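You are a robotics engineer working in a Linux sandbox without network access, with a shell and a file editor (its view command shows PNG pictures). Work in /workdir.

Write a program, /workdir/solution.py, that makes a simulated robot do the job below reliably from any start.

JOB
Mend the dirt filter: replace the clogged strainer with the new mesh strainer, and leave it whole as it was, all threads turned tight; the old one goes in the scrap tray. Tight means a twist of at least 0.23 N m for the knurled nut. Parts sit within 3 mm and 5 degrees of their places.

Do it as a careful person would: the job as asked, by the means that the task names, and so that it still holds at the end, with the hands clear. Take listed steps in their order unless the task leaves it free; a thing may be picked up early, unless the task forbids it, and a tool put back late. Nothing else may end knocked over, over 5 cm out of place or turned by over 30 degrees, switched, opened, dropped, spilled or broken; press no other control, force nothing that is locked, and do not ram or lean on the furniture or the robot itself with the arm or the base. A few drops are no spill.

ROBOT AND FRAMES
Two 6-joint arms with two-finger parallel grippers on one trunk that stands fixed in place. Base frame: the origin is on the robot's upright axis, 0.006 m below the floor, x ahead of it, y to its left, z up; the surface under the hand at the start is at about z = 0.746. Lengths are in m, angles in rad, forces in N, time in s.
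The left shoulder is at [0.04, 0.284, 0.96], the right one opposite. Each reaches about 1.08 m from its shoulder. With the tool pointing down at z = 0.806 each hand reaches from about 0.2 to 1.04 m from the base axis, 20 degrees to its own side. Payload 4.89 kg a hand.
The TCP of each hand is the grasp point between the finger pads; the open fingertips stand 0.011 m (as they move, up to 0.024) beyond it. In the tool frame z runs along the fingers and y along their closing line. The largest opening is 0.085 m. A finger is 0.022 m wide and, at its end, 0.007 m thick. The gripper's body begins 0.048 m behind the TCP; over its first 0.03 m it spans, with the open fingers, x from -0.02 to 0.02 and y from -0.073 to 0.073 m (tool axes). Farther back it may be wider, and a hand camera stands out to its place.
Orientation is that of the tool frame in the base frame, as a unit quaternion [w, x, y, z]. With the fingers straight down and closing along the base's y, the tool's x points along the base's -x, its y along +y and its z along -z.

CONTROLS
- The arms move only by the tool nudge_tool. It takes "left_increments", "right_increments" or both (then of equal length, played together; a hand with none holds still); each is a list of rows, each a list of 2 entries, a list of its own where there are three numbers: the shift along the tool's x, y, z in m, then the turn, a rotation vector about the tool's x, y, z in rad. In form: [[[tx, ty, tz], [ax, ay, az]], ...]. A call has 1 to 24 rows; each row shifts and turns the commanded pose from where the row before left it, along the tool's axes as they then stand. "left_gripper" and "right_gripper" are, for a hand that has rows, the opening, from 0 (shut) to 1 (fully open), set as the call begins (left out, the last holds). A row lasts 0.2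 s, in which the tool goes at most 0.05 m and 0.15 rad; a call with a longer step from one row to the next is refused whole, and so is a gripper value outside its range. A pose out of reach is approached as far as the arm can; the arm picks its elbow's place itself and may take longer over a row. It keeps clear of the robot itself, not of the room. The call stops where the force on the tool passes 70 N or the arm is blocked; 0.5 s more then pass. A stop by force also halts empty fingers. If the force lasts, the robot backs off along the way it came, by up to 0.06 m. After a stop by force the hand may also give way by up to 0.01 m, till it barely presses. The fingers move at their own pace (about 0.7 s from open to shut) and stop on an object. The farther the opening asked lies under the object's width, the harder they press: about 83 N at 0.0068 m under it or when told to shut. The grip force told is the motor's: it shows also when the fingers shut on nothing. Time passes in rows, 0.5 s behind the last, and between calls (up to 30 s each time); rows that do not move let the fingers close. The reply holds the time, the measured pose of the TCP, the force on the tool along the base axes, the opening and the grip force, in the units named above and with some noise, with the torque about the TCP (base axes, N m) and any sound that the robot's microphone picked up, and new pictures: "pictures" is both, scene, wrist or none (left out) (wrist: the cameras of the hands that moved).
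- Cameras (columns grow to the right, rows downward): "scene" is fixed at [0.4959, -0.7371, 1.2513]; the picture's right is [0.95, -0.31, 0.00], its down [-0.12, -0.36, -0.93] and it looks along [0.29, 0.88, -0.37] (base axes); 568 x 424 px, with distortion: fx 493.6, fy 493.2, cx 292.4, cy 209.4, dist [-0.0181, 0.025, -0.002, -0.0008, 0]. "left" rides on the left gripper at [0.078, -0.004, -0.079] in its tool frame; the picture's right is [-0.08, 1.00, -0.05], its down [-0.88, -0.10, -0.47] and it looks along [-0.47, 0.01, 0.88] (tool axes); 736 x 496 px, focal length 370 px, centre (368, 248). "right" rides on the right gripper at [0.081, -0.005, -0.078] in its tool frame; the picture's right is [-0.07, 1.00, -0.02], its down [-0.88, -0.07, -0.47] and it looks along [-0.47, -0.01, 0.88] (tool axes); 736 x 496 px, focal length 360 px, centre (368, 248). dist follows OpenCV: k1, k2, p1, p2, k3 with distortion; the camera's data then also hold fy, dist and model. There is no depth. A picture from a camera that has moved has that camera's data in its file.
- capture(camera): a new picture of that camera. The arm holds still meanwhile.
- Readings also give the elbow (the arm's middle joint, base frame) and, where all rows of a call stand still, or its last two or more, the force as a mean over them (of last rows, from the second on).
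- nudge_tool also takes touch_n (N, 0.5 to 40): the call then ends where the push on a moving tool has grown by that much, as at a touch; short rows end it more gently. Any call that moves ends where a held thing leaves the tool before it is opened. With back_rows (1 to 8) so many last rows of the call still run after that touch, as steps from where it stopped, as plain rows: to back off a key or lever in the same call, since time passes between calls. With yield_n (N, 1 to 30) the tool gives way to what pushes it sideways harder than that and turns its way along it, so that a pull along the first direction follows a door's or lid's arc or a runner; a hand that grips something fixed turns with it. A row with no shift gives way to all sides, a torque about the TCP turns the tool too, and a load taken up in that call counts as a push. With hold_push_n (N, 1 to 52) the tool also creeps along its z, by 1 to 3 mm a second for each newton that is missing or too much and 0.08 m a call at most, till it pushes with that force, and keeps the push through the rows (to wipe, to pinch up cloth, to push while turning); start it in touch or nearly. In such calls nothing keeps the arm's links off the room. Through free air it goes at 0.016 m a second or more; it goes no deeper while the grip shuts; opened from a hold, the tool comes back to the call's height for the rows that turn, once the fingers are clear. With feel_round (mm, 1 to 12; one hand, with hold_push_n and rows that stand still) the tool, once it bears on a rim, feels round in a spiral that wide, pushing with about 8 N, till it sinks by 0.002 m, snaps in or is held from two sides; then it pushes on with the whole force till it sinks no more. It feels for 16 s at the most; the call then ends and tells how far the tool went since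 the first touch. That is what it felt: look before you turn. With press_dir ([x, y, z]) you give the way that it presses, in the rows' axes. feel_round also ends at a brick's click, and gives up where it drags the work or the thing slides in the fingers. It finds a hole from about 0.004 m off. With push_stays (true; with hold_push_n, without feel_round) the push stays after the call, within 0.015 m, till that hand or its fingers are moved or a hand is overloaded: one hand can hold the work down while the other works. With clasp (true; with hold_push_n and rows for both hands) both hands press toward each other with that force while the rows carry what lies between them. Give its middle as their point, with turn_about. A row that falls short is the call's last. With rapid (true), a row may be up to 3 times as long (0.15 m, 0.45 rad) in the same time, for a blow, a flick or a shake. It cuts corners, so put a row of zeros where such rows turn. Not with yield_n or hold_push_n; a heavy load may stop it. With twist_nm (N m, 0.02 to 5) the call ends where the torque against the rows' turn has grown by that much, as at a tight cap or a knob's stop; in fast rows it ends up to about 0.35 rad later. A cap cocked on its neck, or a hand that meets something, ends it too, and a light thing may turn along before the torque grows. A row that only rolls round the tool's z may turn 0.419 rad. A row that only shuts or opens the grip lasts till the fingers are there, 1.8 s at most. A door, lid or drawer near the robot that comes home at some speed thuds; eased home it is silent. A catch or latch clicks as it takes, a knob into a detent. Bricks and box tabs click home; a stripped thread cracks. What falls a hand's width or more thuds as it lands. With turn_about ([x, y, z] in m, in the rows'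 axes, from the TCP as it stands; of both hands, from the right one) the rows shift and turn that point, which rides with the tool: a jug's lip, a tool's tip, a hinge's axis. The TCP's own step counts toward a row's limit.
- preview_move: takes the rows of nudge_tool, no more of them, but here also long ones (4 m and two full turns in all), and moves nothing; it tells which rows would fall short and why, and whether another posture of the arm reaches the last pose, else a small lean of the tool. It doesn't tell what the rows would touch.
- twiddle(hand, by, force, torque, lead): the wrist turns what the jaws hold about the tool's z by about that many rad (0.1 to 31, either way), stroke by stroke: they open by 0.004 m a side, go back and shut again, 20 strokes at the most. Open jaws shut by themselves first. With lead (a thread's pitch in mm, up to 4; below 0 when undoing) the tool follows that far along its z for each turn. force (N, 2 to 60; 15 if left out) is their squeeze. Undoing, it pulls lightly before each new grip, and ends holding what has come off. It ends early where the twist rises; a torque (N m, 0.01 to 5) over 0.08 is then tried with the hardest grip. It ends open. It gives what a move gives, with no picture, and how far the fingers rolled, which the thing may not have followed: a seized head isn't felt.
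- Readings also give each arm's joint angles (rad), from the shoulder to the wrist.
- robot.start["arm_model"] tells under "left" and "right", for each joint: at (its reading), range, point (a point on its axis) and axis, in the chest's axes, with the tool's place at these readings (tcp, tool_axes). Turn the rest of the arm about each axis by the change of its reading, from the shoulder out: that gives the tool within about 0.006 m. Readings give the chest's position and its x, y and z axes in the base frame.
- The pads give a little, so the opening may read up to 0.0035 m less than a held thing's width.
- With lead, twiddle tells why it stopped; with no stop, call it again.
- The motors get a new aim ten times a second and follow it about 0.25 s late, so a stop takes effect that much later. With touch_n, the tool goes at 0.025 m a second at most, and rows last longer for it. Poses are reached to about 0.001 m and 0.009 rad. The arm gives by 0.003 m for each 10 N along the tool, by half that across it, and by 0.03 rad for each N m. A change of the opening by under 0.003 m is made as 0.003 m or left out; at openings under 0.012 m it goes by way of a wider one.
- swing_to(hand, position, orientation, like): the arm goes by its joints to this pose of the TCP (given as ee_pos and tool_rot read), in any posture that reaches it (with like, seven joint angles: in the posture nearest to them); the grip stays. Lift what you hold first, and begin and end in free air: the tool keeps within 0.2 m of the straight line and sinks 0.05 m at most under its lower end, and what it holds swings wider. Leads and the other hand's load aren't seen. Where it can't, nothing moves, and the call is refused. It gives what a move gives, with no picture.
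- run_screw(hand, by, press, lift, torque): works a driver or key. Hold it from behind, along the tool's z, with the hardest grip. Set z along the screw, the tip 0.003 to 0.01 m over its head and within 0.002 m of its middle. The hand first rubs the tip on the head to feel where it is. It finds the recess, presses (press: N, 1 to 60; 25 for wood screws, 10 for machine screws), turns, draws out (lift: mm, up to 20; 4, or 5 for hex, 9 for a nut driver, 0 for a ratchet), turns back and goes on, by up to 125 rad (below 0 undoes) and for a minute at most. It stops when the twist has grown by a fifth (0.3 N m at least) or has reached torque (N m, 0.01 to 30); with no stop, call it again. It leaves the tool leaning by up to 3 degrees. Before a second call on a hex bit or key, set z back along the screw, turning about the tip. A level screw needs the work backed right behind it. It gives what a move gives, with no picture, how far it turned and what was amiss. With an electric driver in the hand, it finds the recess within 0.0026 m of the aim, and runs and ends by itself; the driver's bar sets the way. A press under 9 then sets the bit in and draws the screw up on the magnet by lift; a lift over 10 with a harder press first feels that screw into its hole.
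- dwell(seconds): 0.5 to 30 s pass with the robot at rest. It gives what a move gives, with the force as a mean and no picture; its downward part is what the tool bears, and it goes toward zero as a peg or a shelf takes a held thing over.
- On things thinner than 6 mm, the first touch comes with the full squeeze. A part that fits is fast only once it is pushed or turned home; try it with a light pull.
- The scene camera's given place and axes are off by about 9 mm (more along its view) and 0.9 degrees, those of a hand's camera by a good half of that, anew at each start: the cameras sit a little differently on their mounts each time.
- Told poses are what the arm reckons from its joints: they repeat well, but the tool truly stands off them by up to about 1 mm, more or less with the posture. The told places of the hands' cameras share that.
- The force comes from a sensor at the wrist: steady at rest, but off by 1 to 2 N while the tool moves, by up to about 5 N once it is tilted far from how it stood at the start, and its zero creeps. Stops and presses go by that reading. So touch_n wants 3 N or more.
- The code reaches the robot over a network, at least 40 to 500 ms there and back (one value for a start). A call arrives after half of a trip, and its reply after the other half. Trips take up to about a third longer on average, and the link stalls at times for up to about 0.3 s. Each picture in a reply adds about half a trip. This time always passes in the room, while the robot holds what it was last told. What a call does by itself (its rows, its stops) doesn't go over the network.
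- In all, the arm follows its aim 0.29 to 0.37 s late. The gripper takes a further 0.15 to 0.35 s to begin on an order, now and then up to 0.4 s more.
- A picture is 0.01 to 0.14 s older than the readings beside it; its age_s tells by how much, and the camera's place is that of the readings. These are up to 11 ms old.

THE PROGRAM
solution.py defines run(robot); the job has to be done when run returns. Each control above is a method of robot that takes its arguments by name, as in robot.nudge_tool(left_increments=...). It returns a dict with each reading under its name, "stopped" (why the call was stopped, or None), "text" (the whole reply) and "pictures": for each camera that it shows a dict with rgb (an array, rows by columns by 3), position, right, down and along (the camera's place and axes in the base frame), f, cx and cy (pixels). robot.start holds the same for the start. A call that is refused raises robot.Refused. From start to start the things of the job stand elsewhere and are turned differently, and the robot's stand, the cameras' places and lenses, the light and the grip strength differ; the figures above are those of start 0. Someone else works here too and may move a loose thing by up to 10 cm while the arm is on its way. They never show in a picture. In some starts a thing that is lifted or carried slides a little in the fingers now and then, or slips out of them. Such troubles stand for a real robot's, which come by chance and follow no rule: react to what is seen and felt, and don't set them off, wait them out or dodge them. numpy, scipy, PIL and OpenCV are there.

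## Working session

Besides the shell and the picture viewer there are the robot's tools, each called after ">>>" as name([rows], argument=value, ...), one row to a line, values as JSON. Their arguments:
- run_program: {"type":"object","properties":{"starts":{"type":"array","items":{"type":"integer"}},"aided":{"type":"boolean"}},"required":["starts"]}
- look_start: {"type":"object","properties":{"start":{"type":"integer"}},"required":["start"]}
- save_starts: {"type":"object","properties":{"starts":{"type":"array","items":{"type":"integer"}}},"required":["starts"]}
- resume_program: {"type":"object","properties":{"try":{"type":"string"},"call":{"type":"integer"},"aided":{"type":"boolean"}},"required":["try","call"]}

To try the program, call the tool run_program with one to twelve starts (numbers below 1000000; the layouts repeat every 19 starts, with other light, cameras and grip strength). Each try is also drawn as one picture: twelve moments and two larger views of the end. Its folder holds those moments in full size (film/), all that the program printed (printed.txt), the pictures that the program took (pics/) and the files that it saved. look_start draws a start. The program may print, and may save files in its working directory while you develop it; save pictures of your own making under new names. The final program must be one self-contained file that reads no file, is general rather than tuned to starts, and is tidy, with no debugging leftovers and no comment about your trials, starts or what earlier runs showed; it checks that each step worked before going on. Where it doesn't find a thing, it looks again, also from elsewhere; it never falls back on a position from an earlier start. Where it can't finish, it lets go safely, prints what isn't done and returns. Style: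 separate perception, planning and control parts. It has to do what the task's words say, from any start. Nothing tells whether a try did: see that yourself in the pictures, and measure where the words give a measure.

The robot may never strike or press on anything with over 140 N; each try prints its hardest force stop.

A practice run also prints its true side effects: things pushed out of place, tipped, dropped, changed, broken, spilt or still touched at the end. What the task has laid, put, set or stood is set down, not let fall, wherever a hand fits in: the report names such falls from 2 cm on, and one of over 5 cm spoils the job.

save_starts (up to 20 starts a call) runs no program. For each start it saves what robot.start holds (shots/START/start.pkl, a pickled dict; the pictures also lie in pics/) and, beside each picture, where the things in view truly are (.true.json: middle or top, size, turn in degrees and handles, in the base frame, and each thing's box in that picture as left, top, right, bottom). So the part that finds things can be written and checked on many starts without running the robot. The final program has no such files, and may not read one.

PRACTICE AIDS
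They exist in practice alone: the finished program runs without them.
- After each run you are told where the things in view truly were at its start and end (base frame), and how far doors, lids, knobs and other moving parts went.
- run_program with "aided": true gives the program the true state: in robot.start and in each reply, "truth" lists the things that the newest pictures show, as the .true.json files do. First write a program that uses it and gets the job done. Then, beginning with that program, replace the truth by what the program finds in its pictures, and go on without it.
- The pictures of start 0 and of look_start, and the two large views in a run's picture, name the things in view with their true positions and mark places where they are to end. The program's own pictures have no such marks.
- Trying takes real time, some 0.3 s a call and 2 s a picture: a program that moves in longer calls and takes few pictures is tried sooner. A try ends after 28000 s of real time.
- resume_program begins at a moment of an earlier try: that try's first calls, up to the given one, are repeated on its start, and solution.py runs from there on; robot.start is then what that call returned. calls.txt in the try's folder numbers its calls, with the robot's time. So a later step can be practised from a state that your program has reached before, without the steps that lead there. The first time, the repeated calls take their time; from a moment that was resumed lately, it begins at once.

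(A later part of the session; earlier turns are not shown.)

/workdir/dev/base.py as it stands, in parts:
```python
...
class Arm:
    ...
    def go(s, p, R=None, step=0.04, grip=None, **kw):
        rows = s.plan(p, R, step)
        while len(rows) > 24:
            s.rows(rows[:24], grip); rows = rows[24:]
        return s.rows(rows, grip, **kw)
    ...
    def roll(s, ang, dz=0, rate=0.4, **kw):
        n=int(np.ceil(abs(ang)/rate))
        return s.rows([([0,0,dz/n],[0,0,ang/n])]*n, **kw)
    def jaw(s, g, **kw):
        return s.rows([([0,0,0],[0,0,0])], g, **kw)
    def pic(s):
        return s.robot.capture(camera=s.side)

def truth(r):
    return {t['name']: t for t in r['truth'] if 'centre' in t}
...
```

>>> resume_program(try="006_start0", call=40, aided=true)

```text
start 0: the program ran to its end; ended at 199 s after 71 calls; force stops 0; side effects: df nut is still touched; picture: runs/012_start0/film.png
truly, at the start (base frame, m): mesh strainer middle [0.69, -0.218, 0.778], turned 155.0 degrees; filter bowl middle [0.774, 0.0, 0.837], turned -81.0 degrees; magnet ring middle [0.774, 0.0, 0.89], turned -81.0 degrees; knurled nut middle [0.774, 0.0, 0.906], turned -81.0 degrees; scrap tray top [0.757, 0.212, 0.75], turned -71.0 degrees; scrap tray middle [0.757, 0.212, 0.761], turned -71.0 degrees
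truly, at the end (base frame, m): mesh strainer middle [0.69, -0.218, 0.778], turned 155.0 degrees; filter bowl middle [0.773, 0.0, 0.837], turned -87.0 degrees; magnet ring middle [0.773, -0.001, 0.89], turned -87.0 degrees; knurled nut middle [0.774, 0.0, 0.906], turned 5.0 degrees; scrap tray top [0.757, 0.212, 0.75], turned -71.0 degrees; scrap tray middle [0.757, 0.212, 0.761], turned -71.0 degrees; leaflet middle [1.089, -0.043, 0.884], turned -94.0 degrees
-0.1 -0.1  2.2] [-0.3  0.2  1.2] True
nut -0.002 off [-2.5  0. ] end [-0.8  0.3  3.8] [ 2.3 -0.4 -0.8] True
nut 0 off [-1.3  0.3] end [-0.4 -0.   2.3] [0.  0.1 1.2] True
     knurled nut [0.774, 0.0, 0.913] [0.034, 0.034, 0.017] 45.0 0 [0.904, 0.921]
turn z 0.9312 j6 2.801 [2.6 0.1 6. ] 0.03 39.5  
pull z 0.9312 j6 2.803 [4.1 0.  1.1] 0.03 39.3  
turn z 0.9279 j6 2.805 [ 0.9 -1.8  2.3] 0.03 46.6  
turn z 0.9256 j6 2.808 [ 1.  -2.6  2.2] 0.02 47.3  
turn z 0.9233 j6 2.805 [2.9 0.6 2.1] 0.03 39.5  
turn z 0.9210 j6 2.805 [2.8 0.5 2.4] 0.03 37.7  
turn z 0.9207 j6 -0.140 [ 1.2 -1.   1.3] -0.01 47.5 d): the torque grew by the amount asked; the commanded pose is now the m 
     knurled nut [0.774, 0.0, 0.906] [0.034, 0.034, 0.017] 85.0 0 [0.898, 0.915]
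grip z 0.9213 j6 -2.002 [-1.87 -1.73  1.48] -0.02 80.6  
t z 0.9213 j6 -1.939 [-1.6 -2.   1.9] 0.02 80.6  
t z 0.9213 j6 -1.883 [-2.3 -2.7  2.3] 0.03 80.4  
t z 0.9212 j6 -1.820 [-1.8 -3.4  2.7] 0.03 80.9  
t z 0.9212 j6 -1.761 [-2.1 -2.4  2.6] 0.03 80.4  
     knurled nut [0.774, 0.0, 0.906] [0.034, 0.034, 0.017] 73.0 0 [0.898, 0.915]
t z 0.9212 j6 -1.702 [-1.7 -1.7  2. ] 0.03 80.5  
t z 0.9212 j6 -1.642 [-3.4 -4.6  3.4] 0.02 80.5  
t z 0.9212 j6 -1.585 [-5.7 -4.5  2.4] 0.03 80.9  
t z 0.9212 j6 -1.524 [-4.  -3.   2.8] 0.02 80.6  
     knurled nut [0.774, 0.0, 0.906] [0.034, 0.034, 0.017] 60.0 0 [0.898, 0.915]
t z 0.9212 j6 -1.459 [-5.5 -4.8  3.6] 0.03 80.8  
t z 0.9212 j6 -1.401 [-4.9 -4.8  3.4] 0.03 80.5  
t z 0.9212 j6 -1.344 [-5.8 -4.7  3. ] 0.03 80.5  
t z 0.9211 j6 -1.281 [-5.7 -4.9  3.1] 0.03 80.7  
     knurled nut [0.774, 0.0, 0.906] [0.034, 0.034, 0.017] 46.0 0 [0.898, 0.915]
t z 0.9211 j6 -1.225 [-5.  -4.8  3.9] 0.04 80.6  
t z 0.9211 j6 -1.161 [-5.7 -5.3  3.8] 0.04 80.4  
t z 0.9211 j6 -1.103 [-4.6 -4.5  3.3] 0.03 80.7  
t z 0.9211 j6 -1.045 [-5.1 -4.7  1.1] 0.02 80.9  
     knurled nut [0.774, 0.0, 0.906] [0.034, 0.034, 0.017] 32.0 0 [0.897, 0.915]
t z 0.9210 j6 -0.981 [-4.7 -4.6  1.9] 0.03 80.5  
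t z 0.9210 j6 -0.925 [-5.4 -4.8  1.3] 0.03 80.7  
t z 0.9210 j6 -0.860 [-4.2 -4.4  1.3] 0.03 80.9  
t z 0.9209 j6 -0.801 [-3.8 -4.4  0.9] 0.03 80.8  
     knurled nut [0.774, 0.0, 0.906] [0.034, 0.034, 0.017] 18.0 0 [0.897, 0.915]
t z 0.9209 j6 -0.744 [-4.3 -4.5  1.6] 0.02 80.6  
t z 0.9209 j6 -0.681 [-4.  -4.8  0.8] 0.02 80.4  
t z 0.9209 j6 -0.621 [-4.6 -4.6  2. ] 0.03 80.3  
t z 0.9209 j6 -0.557 [-4.3 -4.7  1. ] 0.03 79.8  
     knurled nut [0.774, 0.0, 0.906] [0.034, 0.034, 0.017] 5.0 0 [0.897, 0.914]
```

```bash
cd /workdir; R=$(ls -d runs/* | tail -1); head -5 $R/printed.txt |cut -c1-170
```

```text
nut 0.003 off [ 3.  -0.2] end [ 3.3 -0.1  7.8] [0.1 0.6 1.3] True
nut 0.002 off [2.2 0.5] end [1.  0.  5.7] [-0.9  0.6  0.3] True
nut 0.0012 off [1.6 0.5] end [0.8 0.4 6.2] [-0.6 -0.3 -0.1] True
nut -0.0012 off [-0.2 -0.2] end [-0.1 -0.1  2.2] [-0.3  0.2  1.2] True
nut -0.002 off [-2.5  0. ] end [-0.8  0.3  3.8] [ 2.3 -0.4 -0.8] True
```

```bash
cd /workdir; tail -1 runs/012_start0/calls.txt; cat dev/base.py > solution.py; cat >> solution.py <<'E'
def run(robot):
    a = Arm(robot,'right')
    def brief(t): print(t,'j6 %.3f'%(a.j6),a.f[2],a.t[2],(a.r['stopped'] or '')[28:100],a.r.get('heard',''),end=' | ')
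    a.jaw(0.046); a.go([0.7734,0,0.9235]); a.roll(-2.0-a.j6); a.jaw(0.026); brief('grip')
    a.roll(1.0,rate=0.1); brief('t')
    for i in range(40):
        a.roll(0.04); brief('t')
        if i%4==3: print('yaw',truth(a.pic())['knurled nut']['yaw'])
        if a.r.get('heard') or abs(a.t[2])>2.5: break
E
```

```text
111 198.9 s capture
```

>>> resume_program(try="012_start0", call=111, aided=true)

```text
start 0: the program ran to its end; ended at 246 s after 56 calls; force stops 0; side effects: df nut is still touched; picture: runs/013_start0/film.png
truly, at the start (base frame, m): mesh strainer middle [0.69, -0.218, 0.778], turned 155.0 degrees; filter bowl middle [0.774, 0.0, 0.837], turned -81.0 degrees; magnet ring middle [0.774, 0.0, 0.89], turned -81.0 degrees; knurled nut middle [0.774, 0.0, 0.906], turned -81.0 degrees; scrap tray top [0.757, 0.212, 0.75], turned -71.0 degrees; scrap tray middle [0.757, 0.212, 0.761], turned -71.0 degrees
truly, at the end (base frame, m): mesh strainer middle [0.69, -0.218, 0.778], turned 155.0 degrees; filter bowl middle [0.773, 0.0, 0.837], turned -87.0 degrees; magnet ring middle [0.773, -0.001, 0.89], turned -87.0 degrees; knurled nut middle [0.774, 0.0, 0.906], turned -67.0 degrees; scrap tray top [0.757, 0.212, 0.75], turned -71.0 degrees; scrap tray middle [0.757, 0.212, 0.761], turned -71.0 degrees; leaflet middle [1.089, -0.043, 0.884], turned -94.0 degrees
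grip j6 -2.007 0.26 0.01   | t j6 -1.042 0.1 1.17   | t j6 -1.002 0.2 1.09   | t j6 -0.967 0.2 1.13   | t j6 -0.925 0.6 1.44   | t j6 -0.892 0.4 1.58   | yaw -57.0
t j6 -0.850 0.4 1.54   | t j6 -0.808 0.0 1.39   | t j6 -0.763 -0.2 1.29   | t j6 -0.724 0.3 1.17   | yaw -59.0
t j6 -0.679 0.8 1.11   | t j6 -0.634 -0.2 1.01   | t j6 -0.585 -0.8 0.73   | t j6 -0.553 -1.9 0.89   | yaw -60.0
t j6 -0.506 -1.8 0.64   | t j6 -0.468 -1.6 0.73   | t j6 -0.433 -4.2 0.94   | t j6 -0.405 -4.7 1.17   | yaw -60.0
t j6 -0.374 -4.8 1.49   | t j6 -0.339 -4.6 1.74   | t j6 -0.298 -4.4 1.78   | t j6 -0.251 -4.5 1.55   | yaw -62.0
t j6 -0.208 -4.5 1.47   | t j6 -0.168 -4.4 1.38   | t j6 -0.120 -4.7 1.19   | t j6 -0.079 -4.4 1.09   | yaw -63.0
t j6 -0.037 -4.6 1.02   | t j6 0.005 -4.7 0.91   | t j6 0.051 -4.5 0.8   | t j6 0.098 -4.1 0.53   | yaw -64.0
t j6 0.136 -4.2 0.71   | t j6 0.166 -4.3 0.9   | t j6 0.195 -4.3 1.19   | t j6 0.232 -4.3 1.54   | yaw -65.0
t j6 0.264 -5.1 1.7   | t j6 0.305 -4.9 1.56   | t j6 0.349 -4.7 1.46   | t j6 0.391 -5.0 1.44   | yaw -66.0
t j6 0.438 -4.0 1.23   | t j6 0.478 -4.8 1.19   | t j6 0.520 -4.2 1.08   | t j6 0.569 -4.7 0.95   | yaw -67.0
```

```bash
cd /workdir; cat > dev/p1_model.py <<'E'
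"""Mend the dirt filter: strip it, swap the strainer, build it up again and tighten the nut.

The file has five parts: shapes, perception, planning, control and the job itself.
"""
from dataclasses import dataclass

import cv2
import numpy as np
from scipy import ndimage
from scipy.optimize import least_squares
from scipy.spatial.transform import Rotation

# ======================================================================================
# Shapes
# ======================================================================================

X, Y, UP = np.eye(3)
JAW_MAX = 0.085
PALM = 0.048

# Heights on the filter above the table, at nominal size.
ROD_TOP = 0.154
SEAT = {"new strainer": 0.044, "old strainer": 0.044, "insert": 0.099, "bowl": 0.044,
        "ring": 0.128, "nut": 0.142}


class Trouble(Exception):
    """A step did not work."""


def unit(v):
    return v / np.maximum(np.linalg.norm(v, axis=-1, keepdims=True), 1e-12)


def turn(vector):
    return Rotation.from_rotvec(vector).as_matrix()


def rotvec(matrix):
    return Rotation.from_matrix(matrix).as_rotvec()


def level(angle):
    """The level direction with this heading."""
    return np.array([np.cos(angle), np.sin(angle), 0.0])


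def at_height(point, z):
    return np.array([point[0], point[1], z])


def pointing_down(yaw=0.0, lean=0.0):
    """Tool axes with the camera facing along yaw and the fingers leaning that way."""
    return turn(UP * yaw) @ turn(-Y * lean) @ np.diag([-1.0, 1.0, -1.0])


def fingertip(gap):
    """How far the fingertips stand beyond the TCP at this opening."""
    return float(np.interp(gap, [0.025, 0.036, 0.045, 0.06, 0.073, 0.085],
                           [0.0237, 0.0229, 0.0218, 0.0187, 0.0152, 0.0108]))
E
cat > dev/kin.py <<'E'


class Kinematics:
    """Reach and wrist roll of one arm, from the link lengths in its model."""

    ROLL_LIMIT = 2.95

    def __init__(self, start, side):
        model = start["arm_model"][side]
        origin, axes = np.array(start["chest position"]), np.array(start["chest axes"])
        joints = origin + np.array(model["point"]) @ axes
        tcp = origin + np.array(model["tcp"]) @ axes
        along = np.array(model["tool_axes"][2]) @ axes
        across = np.array(model["axis"][1]) @ axes
        self.base = joints[0]
        self.span = sum(np.linalg.norm(np.cross(joints[b] - joints[a], across))
                        for a, b in ((1, 3), (3, 4)))
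        self.hand = (tcp - joints[5]) @ along
        wrist = tcp - self.hand * along
        self.neck = np.linalg.norm(wrist - joints[5])
        self.offset = (wrist - self.base) @ across

    def heading(self, point):
        """Heading of the arm's plane with the wrist over this point."""
        x, y = point[:2] - self.base[:2]
        return np.arctan2(y, x) - np.arcsin(np.clip(self.offset / np.hypot(x, y), -1, 1))

    def posture(self, pos, along):
        """The tool's axes at zero roll, the wrist's place and the place of the forearm's end."""
        wrist = pos - self.hand * along
        across = level(self.heading(wrist) + np.pi / 2)
        out = unit(np.cross(along, across))
        neutral = np.column_stack([-out, np.cross(out, along), along])
        return neutral, wrist, wrist - self.offset * across - self.neck * out

    def roll(self, pos, rot):
        local = self.posture(pos, rot[:, 2])[0].T @ rot[:, 0]
        return np.arctan2(local[1], local[0])

    def slack(self, pos, rot):
        """How much farther the arm could stretch."""
        return self.span - np.linalg.norm(self.posture(pos, rot[:, 2])[2] - self.base)

    def reaches(self, pos, rot, spare=0.008):
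        return spare < self.slack(pos, rot) < 0.55 and abs(self.roll(pos, rot)) < self.ROLL_LIMIT
E
cat > dev/p4_control.py <<'E'


# ======================================================================================
# Control
# ======================================================================================

class Slipped(Trouble):
    """The held part has left the fingers."""


class Arm:
    """Moves one arm to absolute poses, keeping track of the pose it was last told."""

    GIVE = 0.0003
    PLAY = 0.0012
    STILL = (np.zeros(3), np.zeros(3))

    def __init__(self, robot, side):
        self.robot, self.side = robot, side
        self.kin = Kinematics(robot.start, side)
        self._read(robot.start)
        self.aim, self.aim_rot = self.pos, self.rot

    def _read(self, reply):
        def get(name):
            return reply.get(f"{self.side}_{name}")

        self.pos = np.array(get("ee_pos"), float)
        self.rot = Rotation.from_quat(np.roll(get("tool_rot"), -1)).as_matrix()
        self.force = np.array(get("mean force") or get("force"), float)
        self.twist = float(np.dot(get("torque"), self.rot[:, 2]))
        self.gap, self.squeeze = get("finger_gap"), get("grip_force")

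    def _send(self, rows, gap=None, **options):
        """Play rows of (shift, turn). Tells whether a touch or twist ended them early."""
        options[f"{self.side}_increments"] = [[shift.tolist(), spin.tolist()] for shift, spin in rows]
        if gap is not None:
            options[f"{self.side}_gripper"] = float(np.clip(gap / JAW_MAX, 0, 1))
        reply = self.robot.nudge_tool(**options)
        self._read(reply)
        for shift, spin in rows:
            self.aim = self.aim + self.aim_rot @ shift
            self.aim_rot = self.aim_rot @ turn(spin)
        stopped = reply["stopped"] or ""
        short = "out of reach" in reply["text"]
        unloaded = self.pos - self.GIVE * self.force
        if short or "now the measured one" in stopped:
            self.aim, self.aim_rot = self.pos, self.rot
        elif stopped:
            way = unit(self.aim_rot @ rows[-1][0])
            self.aim = self.aim + way * ((self.pos - self.aim) @ way)
        self.aim = unloaded + np.clip(self.aim - unloaded, -self.PLAY, self.PLAY)
        if "left the tool" in stopped:
            raise Slipped("the part slipped out of the fingers")
        if short or "passed its limit" in stopped or "blocked" in stopped:
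            raise Trouble(f"the {self.side} arm did not get to its aim")
        return bool(stopped)

    def _rows_to(self, pos, rot, step):
        """Rows along a straight line that roll the wrist the way its joint allows."""
        rolls = self.kin.roll(self.aim, self.aim_rot), self.kin.roll(pos, rot)
        count = max(1, int(np.ceil(np.linalg.norm(pos - self.aim) / step)))
        while True:
            rows, last, last_rot = [], self.aim, self.aim_rot
            for t in np.arange(1, count + 1) / count:
                here = self.aim + t * (pos - self.aim)
                along = unit((1 - t) * self.aim_rot[:, 2] + t * rot[:, 2])
                here_rot = self.kin.posture(here, along)[0] @ turn(UP * np.interp(t, (0, 1), rolls))
                rows.append((last_rot.T @ (here - last), rotvec(last_rot.T @ here_rot)))
                last, last_rot = here, here_rot
            if max(np.linalg.norm(spin) for _, spin in rows) < 0.145:
                return rows
            count += 1

    def move(self, pos, rot=None, step=0.04, gap=None, **options):
        """Go straight to a pose, by step metres a row. Tells whether a touch ended the move."""
        rows = self._rows_to(np.asarray(pos, float), self.aim_rot if rot is None else rot, step)
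        return any(self._send(rows[i:i + 24], gap, **options) for i in range(0, len(rows), 24))

    def to_height(self, z, **options):
        return self.move(at_height(self.aim, z), **options)

    def move_exactly(self, pos, rot, step=0.02):
        """Go to a pose and work off what the joints' friction leaves sideways."""
        self.move(pos, rot, step)
        for _ in range(4):
            miss = at_height(pos - self.pos, 0)
            if np.linalg.norm(miss) < 0.0004:
                break
            self.move(self.aim + 0.6 * miss)

    def roll(self, angle, advance=0.0, rate=0.4, **options):
        """Turn about the tool's z while going along it. Tells whether a twist ended the turn."""
        count = int(np.clip(np.ceil(abs(angle) / rate), 1, 24))
        return self._send([(UP * advance / count, UP * angle / count)] * count, **options)

    def roll_now(self):
        return self.kin.roll(self.aim, self.aim_rot)

    def jaws(self, gap):
        self._send([self.STILL], gap)

    def rest(self):
        """Stand still for a steady reading."""
        self._send([self.STILL] * 2)
E
cat > dev/debug.py <<'E'


import pickle as _pk, time as _time
class _Spy:
    """dev only: logs truth and saves pictures with the tool pose"""
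    def __init__(s, robot):
        s.r=robot; s.start=dict(robot.start); s.Refused=robot.Refused; s.n=0; s.T={}; s.log=[]
        if 'right_ee_pos' not in s.start or 'arm_model' not in s.start:
            s.start.update({k:v for k,v in robot.dwell(seconds=0.5).items() if k!='pictures'}); s.start.setdefault('arm_model',_ARM_MODEL)
        s.last=s.start; s.upd(s.start)
    def upd(s,r):
        for t in r.get('truth') or []:
            if 'centre' in t: s.T[t['name']]=t
    def nudge_tool(s,**k):
        r=s.r.nudge_tool(**k); s.last=r; s.n+=1
        st=r['stopped'] or ''
        if r.get('heard') or (st and 'as was asked' not in st and 'amount asked' not in st) or 'out of reach' in r['text']:
            print('  !! call',s.n,'t',r['time'],r['right_ee_pos'],st[:90],r.get('heard'),[l[:200] for l in r['text'].split('\n') if 'out of reach' in l])
        s.log.append('%d t%.1f p%s f%s tz%s gap%s %s %s | %s'%(s.n,r['time'],r['right_ee_pos'],r['right_force'],r['right_torque'][2],r['right_finger_gap'],r['right_grip_force'],{a:(b if 'incr' not in a else len(b)) for a,b in k.items()},st[:70]))
        return r
    def dwell(s,**k):
        s.n+=1; s.last=s.r.dwell(**k); return s.last
    def capture(s,**k):
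        r=s.r.capture(**k); s.n+=1; s.upd(r)
        p=dict(r['pictures'][k['camera']]); p['rgb']=cv2.imencode('.png',p['rgb'])[1]
        _pk.dump(dict(cam=k['camera'],pic=p,last={a:b for a,b in s.last.items() if a.startswith('right') or a=='time'},truth=dict(s.T),seen=[t['name'] for t in r.get('truth') or []]),open('cap_%04d.pkl'%s.n,'wb'))
        return r
_run=run
def run(robot):
    global SPY
    np.set_printoptions(suppress=True,precision=4,linewidth=200)
    SPY=_Spy(robot)
    try: _run(SPY)
    finally: open('log.txt','w').write('\n'.join(SPY.log))
E
python3 -c "
import pickle
print('_ARM_MODEL=',pickle.load(open('shots/0/start.pkl','rb'))['arm_model'])" >> dev/debug.py
cat > dev/collect.py <<'E'
def run(robot):
    l=Arm(robot,'left'); l.move(l.kin.base+[0.36,0.14,0.2],pointing_down(0.5))
    a=Arm(robot,'right')
    t=robot.T['knurled nut']; top=at_height(t['centre'],t['foot_top_z'][1]); table=top[2]-0.158
    h=a.kin.heading(top)
    def look(p,R):
        while not a.kin.reaches(p,R,0.012): p=p-0.01*level(h)
        a.move(p,R); robot.capture(camera='right')
    for dx,dy in ((-0.15,-0.16),(-0.15,0.0),(-0.05,0.16),(0.03,-0.12)):
        look(at_height(top+[dx,dy,0],table+0.33),pointing_down(0))
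    for yaw,lean,side,up,off in ((0,0.35,0,0.09,(0.0,0.0)),(0,0,0.35,0.06,(0,0)),(0,0,-0.35,0.06,(0,0)),(2.6,0,0,0.035,(0,0)),(1.3,0,0,0.035,(0,0)),(-1.3,0,0,0.035,(0,0)),(-2.6,0,0,0.035,(0,0)),(0,0.35,0,0.035,(0,0)),(0,0,0,0.035,(0,0))):
        look(top+up*UP,turn(level(h)*side)@pointing_down(h+yaw,lean))
    a.jaws(0.012); a.to_height(top[2]+0.01,step=0.002,touch_n=4); print('top',a.pos[2]-fingertip(0.012),top[2]); a.to_height(top[2]+0.04)
    a.jaws(0.05); a.to_height(top[2]+0.011); a.jaws(t['size'][0]-0.005); print('grip',a.pos,a.force,a.gap); robot.capture(camera='right'); a.jaws(0.05)
    a.roll(1.57);a.jaws(t['size'][0]-0.005); print('grip',a.pos,a.force,a.gap); robot.capture(camera='right'); a.jaws(0.05); a.to_height(top[2]+0.08)
E
cat dev/p1_model.py dev/kin.py dev/p4_control.py dev/collect.py dev/debug.py > solution.py
```

```text
(no output)
```

>>> run_program(starts=[30,31,28,32,34,36], aided=true)

```text
start 30: the program ran to its end; ended at 72 s after 40 calls; force stops 0; side effects: none; picture: runs/014_start30/film.png
truly, at the start (base frame, m): mesh strainer middle [0.871, -0.183, 0.765], turned 109.0 degrees; filter bowl middle [0.853, -0.085, 0.821], turned -81.0 degrees; magnet ring middle [0.853, -0.085, 0.87], turned -81.0 degrees; knurled nut middle [0.853, -0.085, 0.885], turned -81.0 degrees; scrap tray top [0.82, 0.161, 0.738], turned -101.0 degrees
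truly, at the end (base frame, m): mesh strainer middle [0.871, -0.183, 0.765], turned 109.0 degrees; filter bowl middle [0.853, -0.085, 0.821], turned -81.0 degrees; magnet ring middle [0.853, -0.085, 0.87], turned -81.0 degrees; knurled nut middle [0.853, -0.085, 0.885], turned -82.0 degrees; scrap tray top [0.82, 0.161, 0.738], turned -101.0 degrees; scrap tray middle [0.82, 0.161, 0.748], turned -101.0 degrees; leaflet middle [1.152, -0.176, 0.857], turned -88.0 degrees
top 0.8939999999999999 0.893
grip [ 0.8527 -0.0848  0.904 ] [-0.1   2.06  0.59] 0.0319
grip [ 0.8533 -0.0855  0.9044] [1.11 0.54 0.71] 0.0319

start 31: the program ran to its end; ended at 59 s after 40 calls; force stops 0; side effects: none; picture: runs/014_start31/film.png
truly, at the start (base frame, m): mesh strainer middle [0.605, -0.018, 0.77], turned 11.0 degrees; filter bowl middle [0.539, -0.054, 0.825], turned -92.0 degrees; magnet ring middle [0.539, -0.054, 0.873], turned -92.0 degrees; knurled nut middle [0.539, -0.054, 0.889], turned -31.0 degrees; scrap tray top [0.533, 0.192, 0.744], turned -84.0 degrees; scrap tray middle [0.533, 0.192, 0.755], turned -84.0 degrees; leaflet middle [0.86, -0.013, 0.88], turned -103.0 degrees
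truly, at the end (base frame, m): mesh strainer middle [0.605, -0.018, 0.77], turned 11.0 degrees; filter bowl middle [0.539, -0.054, 0.825], turned -92.0 degrees; magnet ring middle [0.539, -0.054, 0.873], turned -92.0 degrees; knurled nut middle [0.539, -0.054, 0.889], turned -31.0 degrees; scrap tray top [0.533, 0.192, 0.744], turned -84.0 degrees; scrap tray middle [0.533, 0.192, 0.755], turned -84.0 degrees; leaflet middle [0.86, -0.013, 0.88], turned -103.0 degrees
top 0.8976 0.897
grip [ 0.539  -0.0546  0.9082] [ 0.69 -1.66  0.45] 0.0312
grip [ 0.5392 -0.0535  0.9083] [-0.18  0.33 -0.08] 0.0312

start 28: the program ran to its end; ended at 65 s after 40 calls; force stops 0; side effects: none; picture: runs/014_start28/film.png
truly, at the start (base frame, m): mesh strainer middle [0.447, -0.184, 0.763], turned 33.0 degrees; filter bowl middle [0.576, -0.18, 0.821], turned -94.0 degrees; magnet ring middle [0.576, -0.18, 0.872], turned -94.0 degrees; knurled nut middle [0.576, -0.18, 0.888], turned 49.0 degrees; scrap tray top [0.575, 0.066, 0.735], turned -92.0 degrees; scrap tray middle [0.575, 0.066, 0.746], turned -92.0 degrees
truly, at the end (base frame, m): mesh strainer middle [0.447, -0.184, 0.763], turned 33.0 degrees; filter bowl middle [0.576, -0.18, 0.821], turned -94.0 degrees; magnet ring middle [0.576, -0.18, 0.872], turned -94.0 degrees; knurled nut middle [0.576, -0.18, 0.888], turned 49.0 degrees; scrap tray top [0.575, 0.066, 0.735], turned -92.0 degrees; scrap tray middle [0.575, 0.066, 0.746], turned -92.0 degrees; leaflet middle [0.941, -0.275, 0.858], turned -88.0 degrees
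top 0.8972 0.896
grip [ 0.5759 -0.1802  0.9071] [-0.07 -0.14  0.14] 0.0328
grip [ 0.5763 -0.1802  0.9073] [0.32 0.32 0.06] 0.0328

start 32: the program ran to its end; ended at 58 s after 40 calls; force stops 0; side effects: none; picture: runs/014_start32/film.png
truly, at the start (base frame, m): mesh strainer middle [0.764, -0.142, 0.772], turned 107.0 degrees; filter bowl middle [0.703, -0.085, 0.827], turned -100.0 degrees; magnet ring middle [0.703, -0.085, 0.875], turned -100.0 degrees; knurled nut middle [0.703, -0.085, 0.89], turned -77.0 degrees; scrap tray top [0.748, 0.127, 0.747], turned -85.0 degrees
truly, at the end (base frame, m): mesh strainer middle [0.764, -0.142, 0.772], turned 107.0 degrees; filter bowl middle [0.703, -0.085, 0.827], turned -100.0 degrees; magnet ring middle [0.703, -0.085, 0.875], turned -100.0 degrees; knurled nut middle [0.703, -0.085, 0.89], turned -77.0 degrees; scrap tray top [0.748, 0.127, 0.747], turned -85.0 degrees; scrap tray middle [0.748, 0.127, 0.759], turned -85.0 degrees; leaflet middle [0.976, -0.192, 0.867], turned -84.0 degrees
top 0.899 0.898
grip [ 0.7026 -0.0851  0.9088] [ 0.41 -0.51 -0.85] 0.0312
grip [ 0.7036 -0.0847  0.9087] [ 2.52 -0.4  -0.52] 0.0312

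start 34: the program ran to its end; ended at 53 s after 40 calls; force stops 0; side effects: none; picture: runs/014_start34/film.png
truly, at the start (base frame, m): mesh strainer middle [0.818, -0.099, 0.776], turned 114.0 degrees; filter bowl middle [0.688, -0.132, 0.834], turned -82.0 degrees; magnet ring middle [0.688, -0.132, 0.885], turned -82.0 degrees; knurled nut middle [0.688, -0.132, 0.901], turned -82.0 degrees; scrap tray top [0.644, 0.074, 0.749], turned -71.0 degrees; scrap tray middle [0.644, 0.074, 0.76], turned -71.0 degrees
truly, at the end (base frame, m): mesh strainer middle [0.818, -0.099, 0.776], turned 114.0 degrees; filter bowl middle [0.688, -0.132, 0.834], turned -82.0 degrees; magnet ring middle [0.688, -0.132, 0.885], turned -82.0 degrees; knurled nut middle [0.688, -0.132, 0.901], turned -82.0 degrees; scrap tray top [0.644, 0.074, 0.749], turned -71.0 degrees; scrap tray middle [0.644, 0.074, 0.76], turned -71.0 degrees; leaflet middle [1.019, -0.001, 0.876], turned -100.0 degrees
top 0.9094 0.909
grip [ 0.6869 -0.1321  0.9199] [-0.17 -0.01  0.5 ] 0.0328
grip [ 0.6888 -0.1317  0.9204] [3.28 0.7  0.1 ] 0.0328

start 36: the program ran to its end; ended at 72 s after 40 calls; force stops 0; side effects: none; picture: runs/014_start36/film.png
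truly, at the start (base frame, m): mesh strainer middle [0.535, -0.091, 0.77], turned 75.0 degrees; filter bowl middle [0.665, -0.118, 0.827], turned -96.0 degrees; magnet ring middle [0.665, -0.118, 0.876], turned -96.0 degrees; knurled nut middle [0.665, -0.118, 0.891], turned -96.0 degrees; scrap tray top [0.697, 0.092, 0.744], turned -112.0 degrees; scrap tray middle [0.697, 0.092, 0.754], turned -112.0 degrees
truly, at the end (base frame, m): mesh strainer middle [0.535, -0.091, 0.77], turned 75.0 degrees; filter bowl middle [0.666, -0.118, 0.827], turned -97.0 degrees; magnet ring middle [0.666, -0.119, 0.876], turned -97.0 degrees; knurled nut middle [0.665, -0.118, 0.891], turned -71.0 degrees; scrap tray top [0.697, 0.092, 0.744], turned -112.0 degrees; scrap tray middle [0.697, 0.092, 0.754], turned -112.0 degrees; leaflet middle [0.968, -0.039, 0.879], turned -87.0 degrees
top 0.8995 0.899
grip [ 0.6645 -0.1182  0.9102] [ 0.07 -0.19  0.57] 0.0315
grip [ 0.6653 -0.1181  0.91  ] [2.06 1.24 0.16] 0.0319
```

```bash
cd /workdir; ls runs; ls runs/$(ls runs | tail -1)
```

```text
002_start0
003_start0
004_start0
005_start0
006_start0
007_start0
008_start0
009_start0
010_start0
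011_start0
012_start0
013_start0
014_start28
014_start30
014_start31
014_start32
014_start34
014_start36
calls.txt
cap_0003.pkl
cap_0005.pkl
cap_0007.pkl
cap_0009.pkl
cap_0011.pkl
cap_0013.pkl
cap_0015.pkl
cap_0017.pkl
cap_0019.pkl
cap_0021.pkl
cap_0023.pkl
cap_0025.pkl
cap_0027.pkl
cap_0034.pkl
cap_0038.pkl
film
film.png
log.txt
pics
printed.txt
solution.py
```

```bash
cd /workdir; cat > dev/load.py <<'E'
import pickle,glob,cv2,numpy as np
from scipy.spatial.transform import Rotation
def load(f):
    d=pickle.load(open(f,'rb')); d['pic']['rgb']=cv2.imdecode(d['pic']['rgb'],cv2.IMREAD_COLOR); d['file']=f
    l=d['last']; d['pos']=np.array(l['right_ee_pos']); d['rot']=Rotation.from_quat(np.roll(l['right_tool_rot'],-1)).as_matrix(); d['gap']=l['right_finger_gap']
    return d
def caps(run): return [load(f) for f in sorted(glob.glob(f'/workdir/runs/{run}/cap_*.pkl'))]
def sheet(ims,cols,out,sc=1.0):
    ims=[cv2.resize(i,None,fx=sc,fy=sc,interpolation=cv2.INTER_AREA if sc<1 else cv2.INTER_CUBIC) for i in ims]
    h=max(i.shape[0] for i in ims); w=max(i.shape[1] for i in ims)
    M=np.zeros((-(-len(ims)//cols)*h,cols*w,3),np.uint8)
    for k,i in enumerate(ims): M[k//cols*h:k//cols*h+i.shape[0],k%cols*w:k%cols*w+i.shape[1]]=i if i.ndim==3 else i[...,None]
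    cv2.imwrite('/workdir/pics/'+out,M[...,::-1])
E
cd dev; python3 - <<'E'
from load import *
ims=[]
for s in (30,31,28,32,34,36):
    c=caps(f'014_start{s}'); ims+=[c[i]['pic']['rgb'] for i in (1,3,12)]
    print({k:v for k,v in c[0]['pic'].items() if k in('f','cx','cy','dist','fy')}, c[0]['pic']['rgb'].shape)
    M=np.array([np.r_[d['rot'].T@(np.array(d['pic']['position'])-d['pos'])*1000, np.degrees(Rotation.from_matrix(d['rot'].T@np.array([d['pic'][k] for k in('right','down','along')]).T).as_rotvec())] for d in c])
    print(M.mean(0).round(2),M.std(0).round(3))
sheet(ims,3,'a.png',0.62)
for s in range(20):
    p=pickle.load(open(f'../shots/{s}/start.pkl','rb'))['pictures']['right']; print(p['f'],p.get('dist'),end='; ')
E
```

```text
{'f': 377.1, 'cx': 368.0, 'cy': 248.0} (496, 736, 3)
[ 75.04  -2.69 -78.53 -20.69 -19.47  93.  ] [0.15  0.156 0.194 0.087 0.061 0.047]
{'f': 420.2, 'cx': 368.0, 'cy': 248.0} (496, 736, 3)
[ 79.69  -3.87 -81.66 -18.33 -24.92  85.37] [0.158 0.231 0.163 0.075 0.073 0.075]
{'f': 414.8, 'cx': 368.0, 'cy': 248.0} (496, 736, 3)
[ 77.9   -0.2  -75.35 -25.22 -21.51  86.72] [0.199 0.31  0.193 0.132 0.097 0.075]
{'f': 348.8, 'cx': 368.0, 'cy': 248.0} (496, 736, 3)
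[ 80.42  -4.34 -81.2  -13.76 -19.29  91.17] [0.238 0.281 0.263 0.047 0.083 0.077]
{'f': 397.4, 'cx': 368.0, 'cy': 248.0} (496, 736, 3)
[ 83.33   4.95 -81.89 -20.13 -23.92  93.87] [0.146 0.236 0.185 0.051 0.041 0.044]
{'f': 343.4, 'cx': 368.0, 'cy': 248.0} (496, 736, 3)
[ 81.11  -6.78 -77.72 -22.62 -24.87  93.24] [0.326 0.331 0.199 0.123 0.105 0.112]
360.0 None; 378.0 None; 348.7 None; 346.4 None; 360.5 None; 401.7 None; 418.5 None; 391.3 None; 391.1 None; 355.7 None; 362.9 None; 346.9 None; 338.5 None; 353.2 None; 423.7 None; 344.4 None; 395.0 None; 390.0 None; 402.6 None; 410.4 None; 
```

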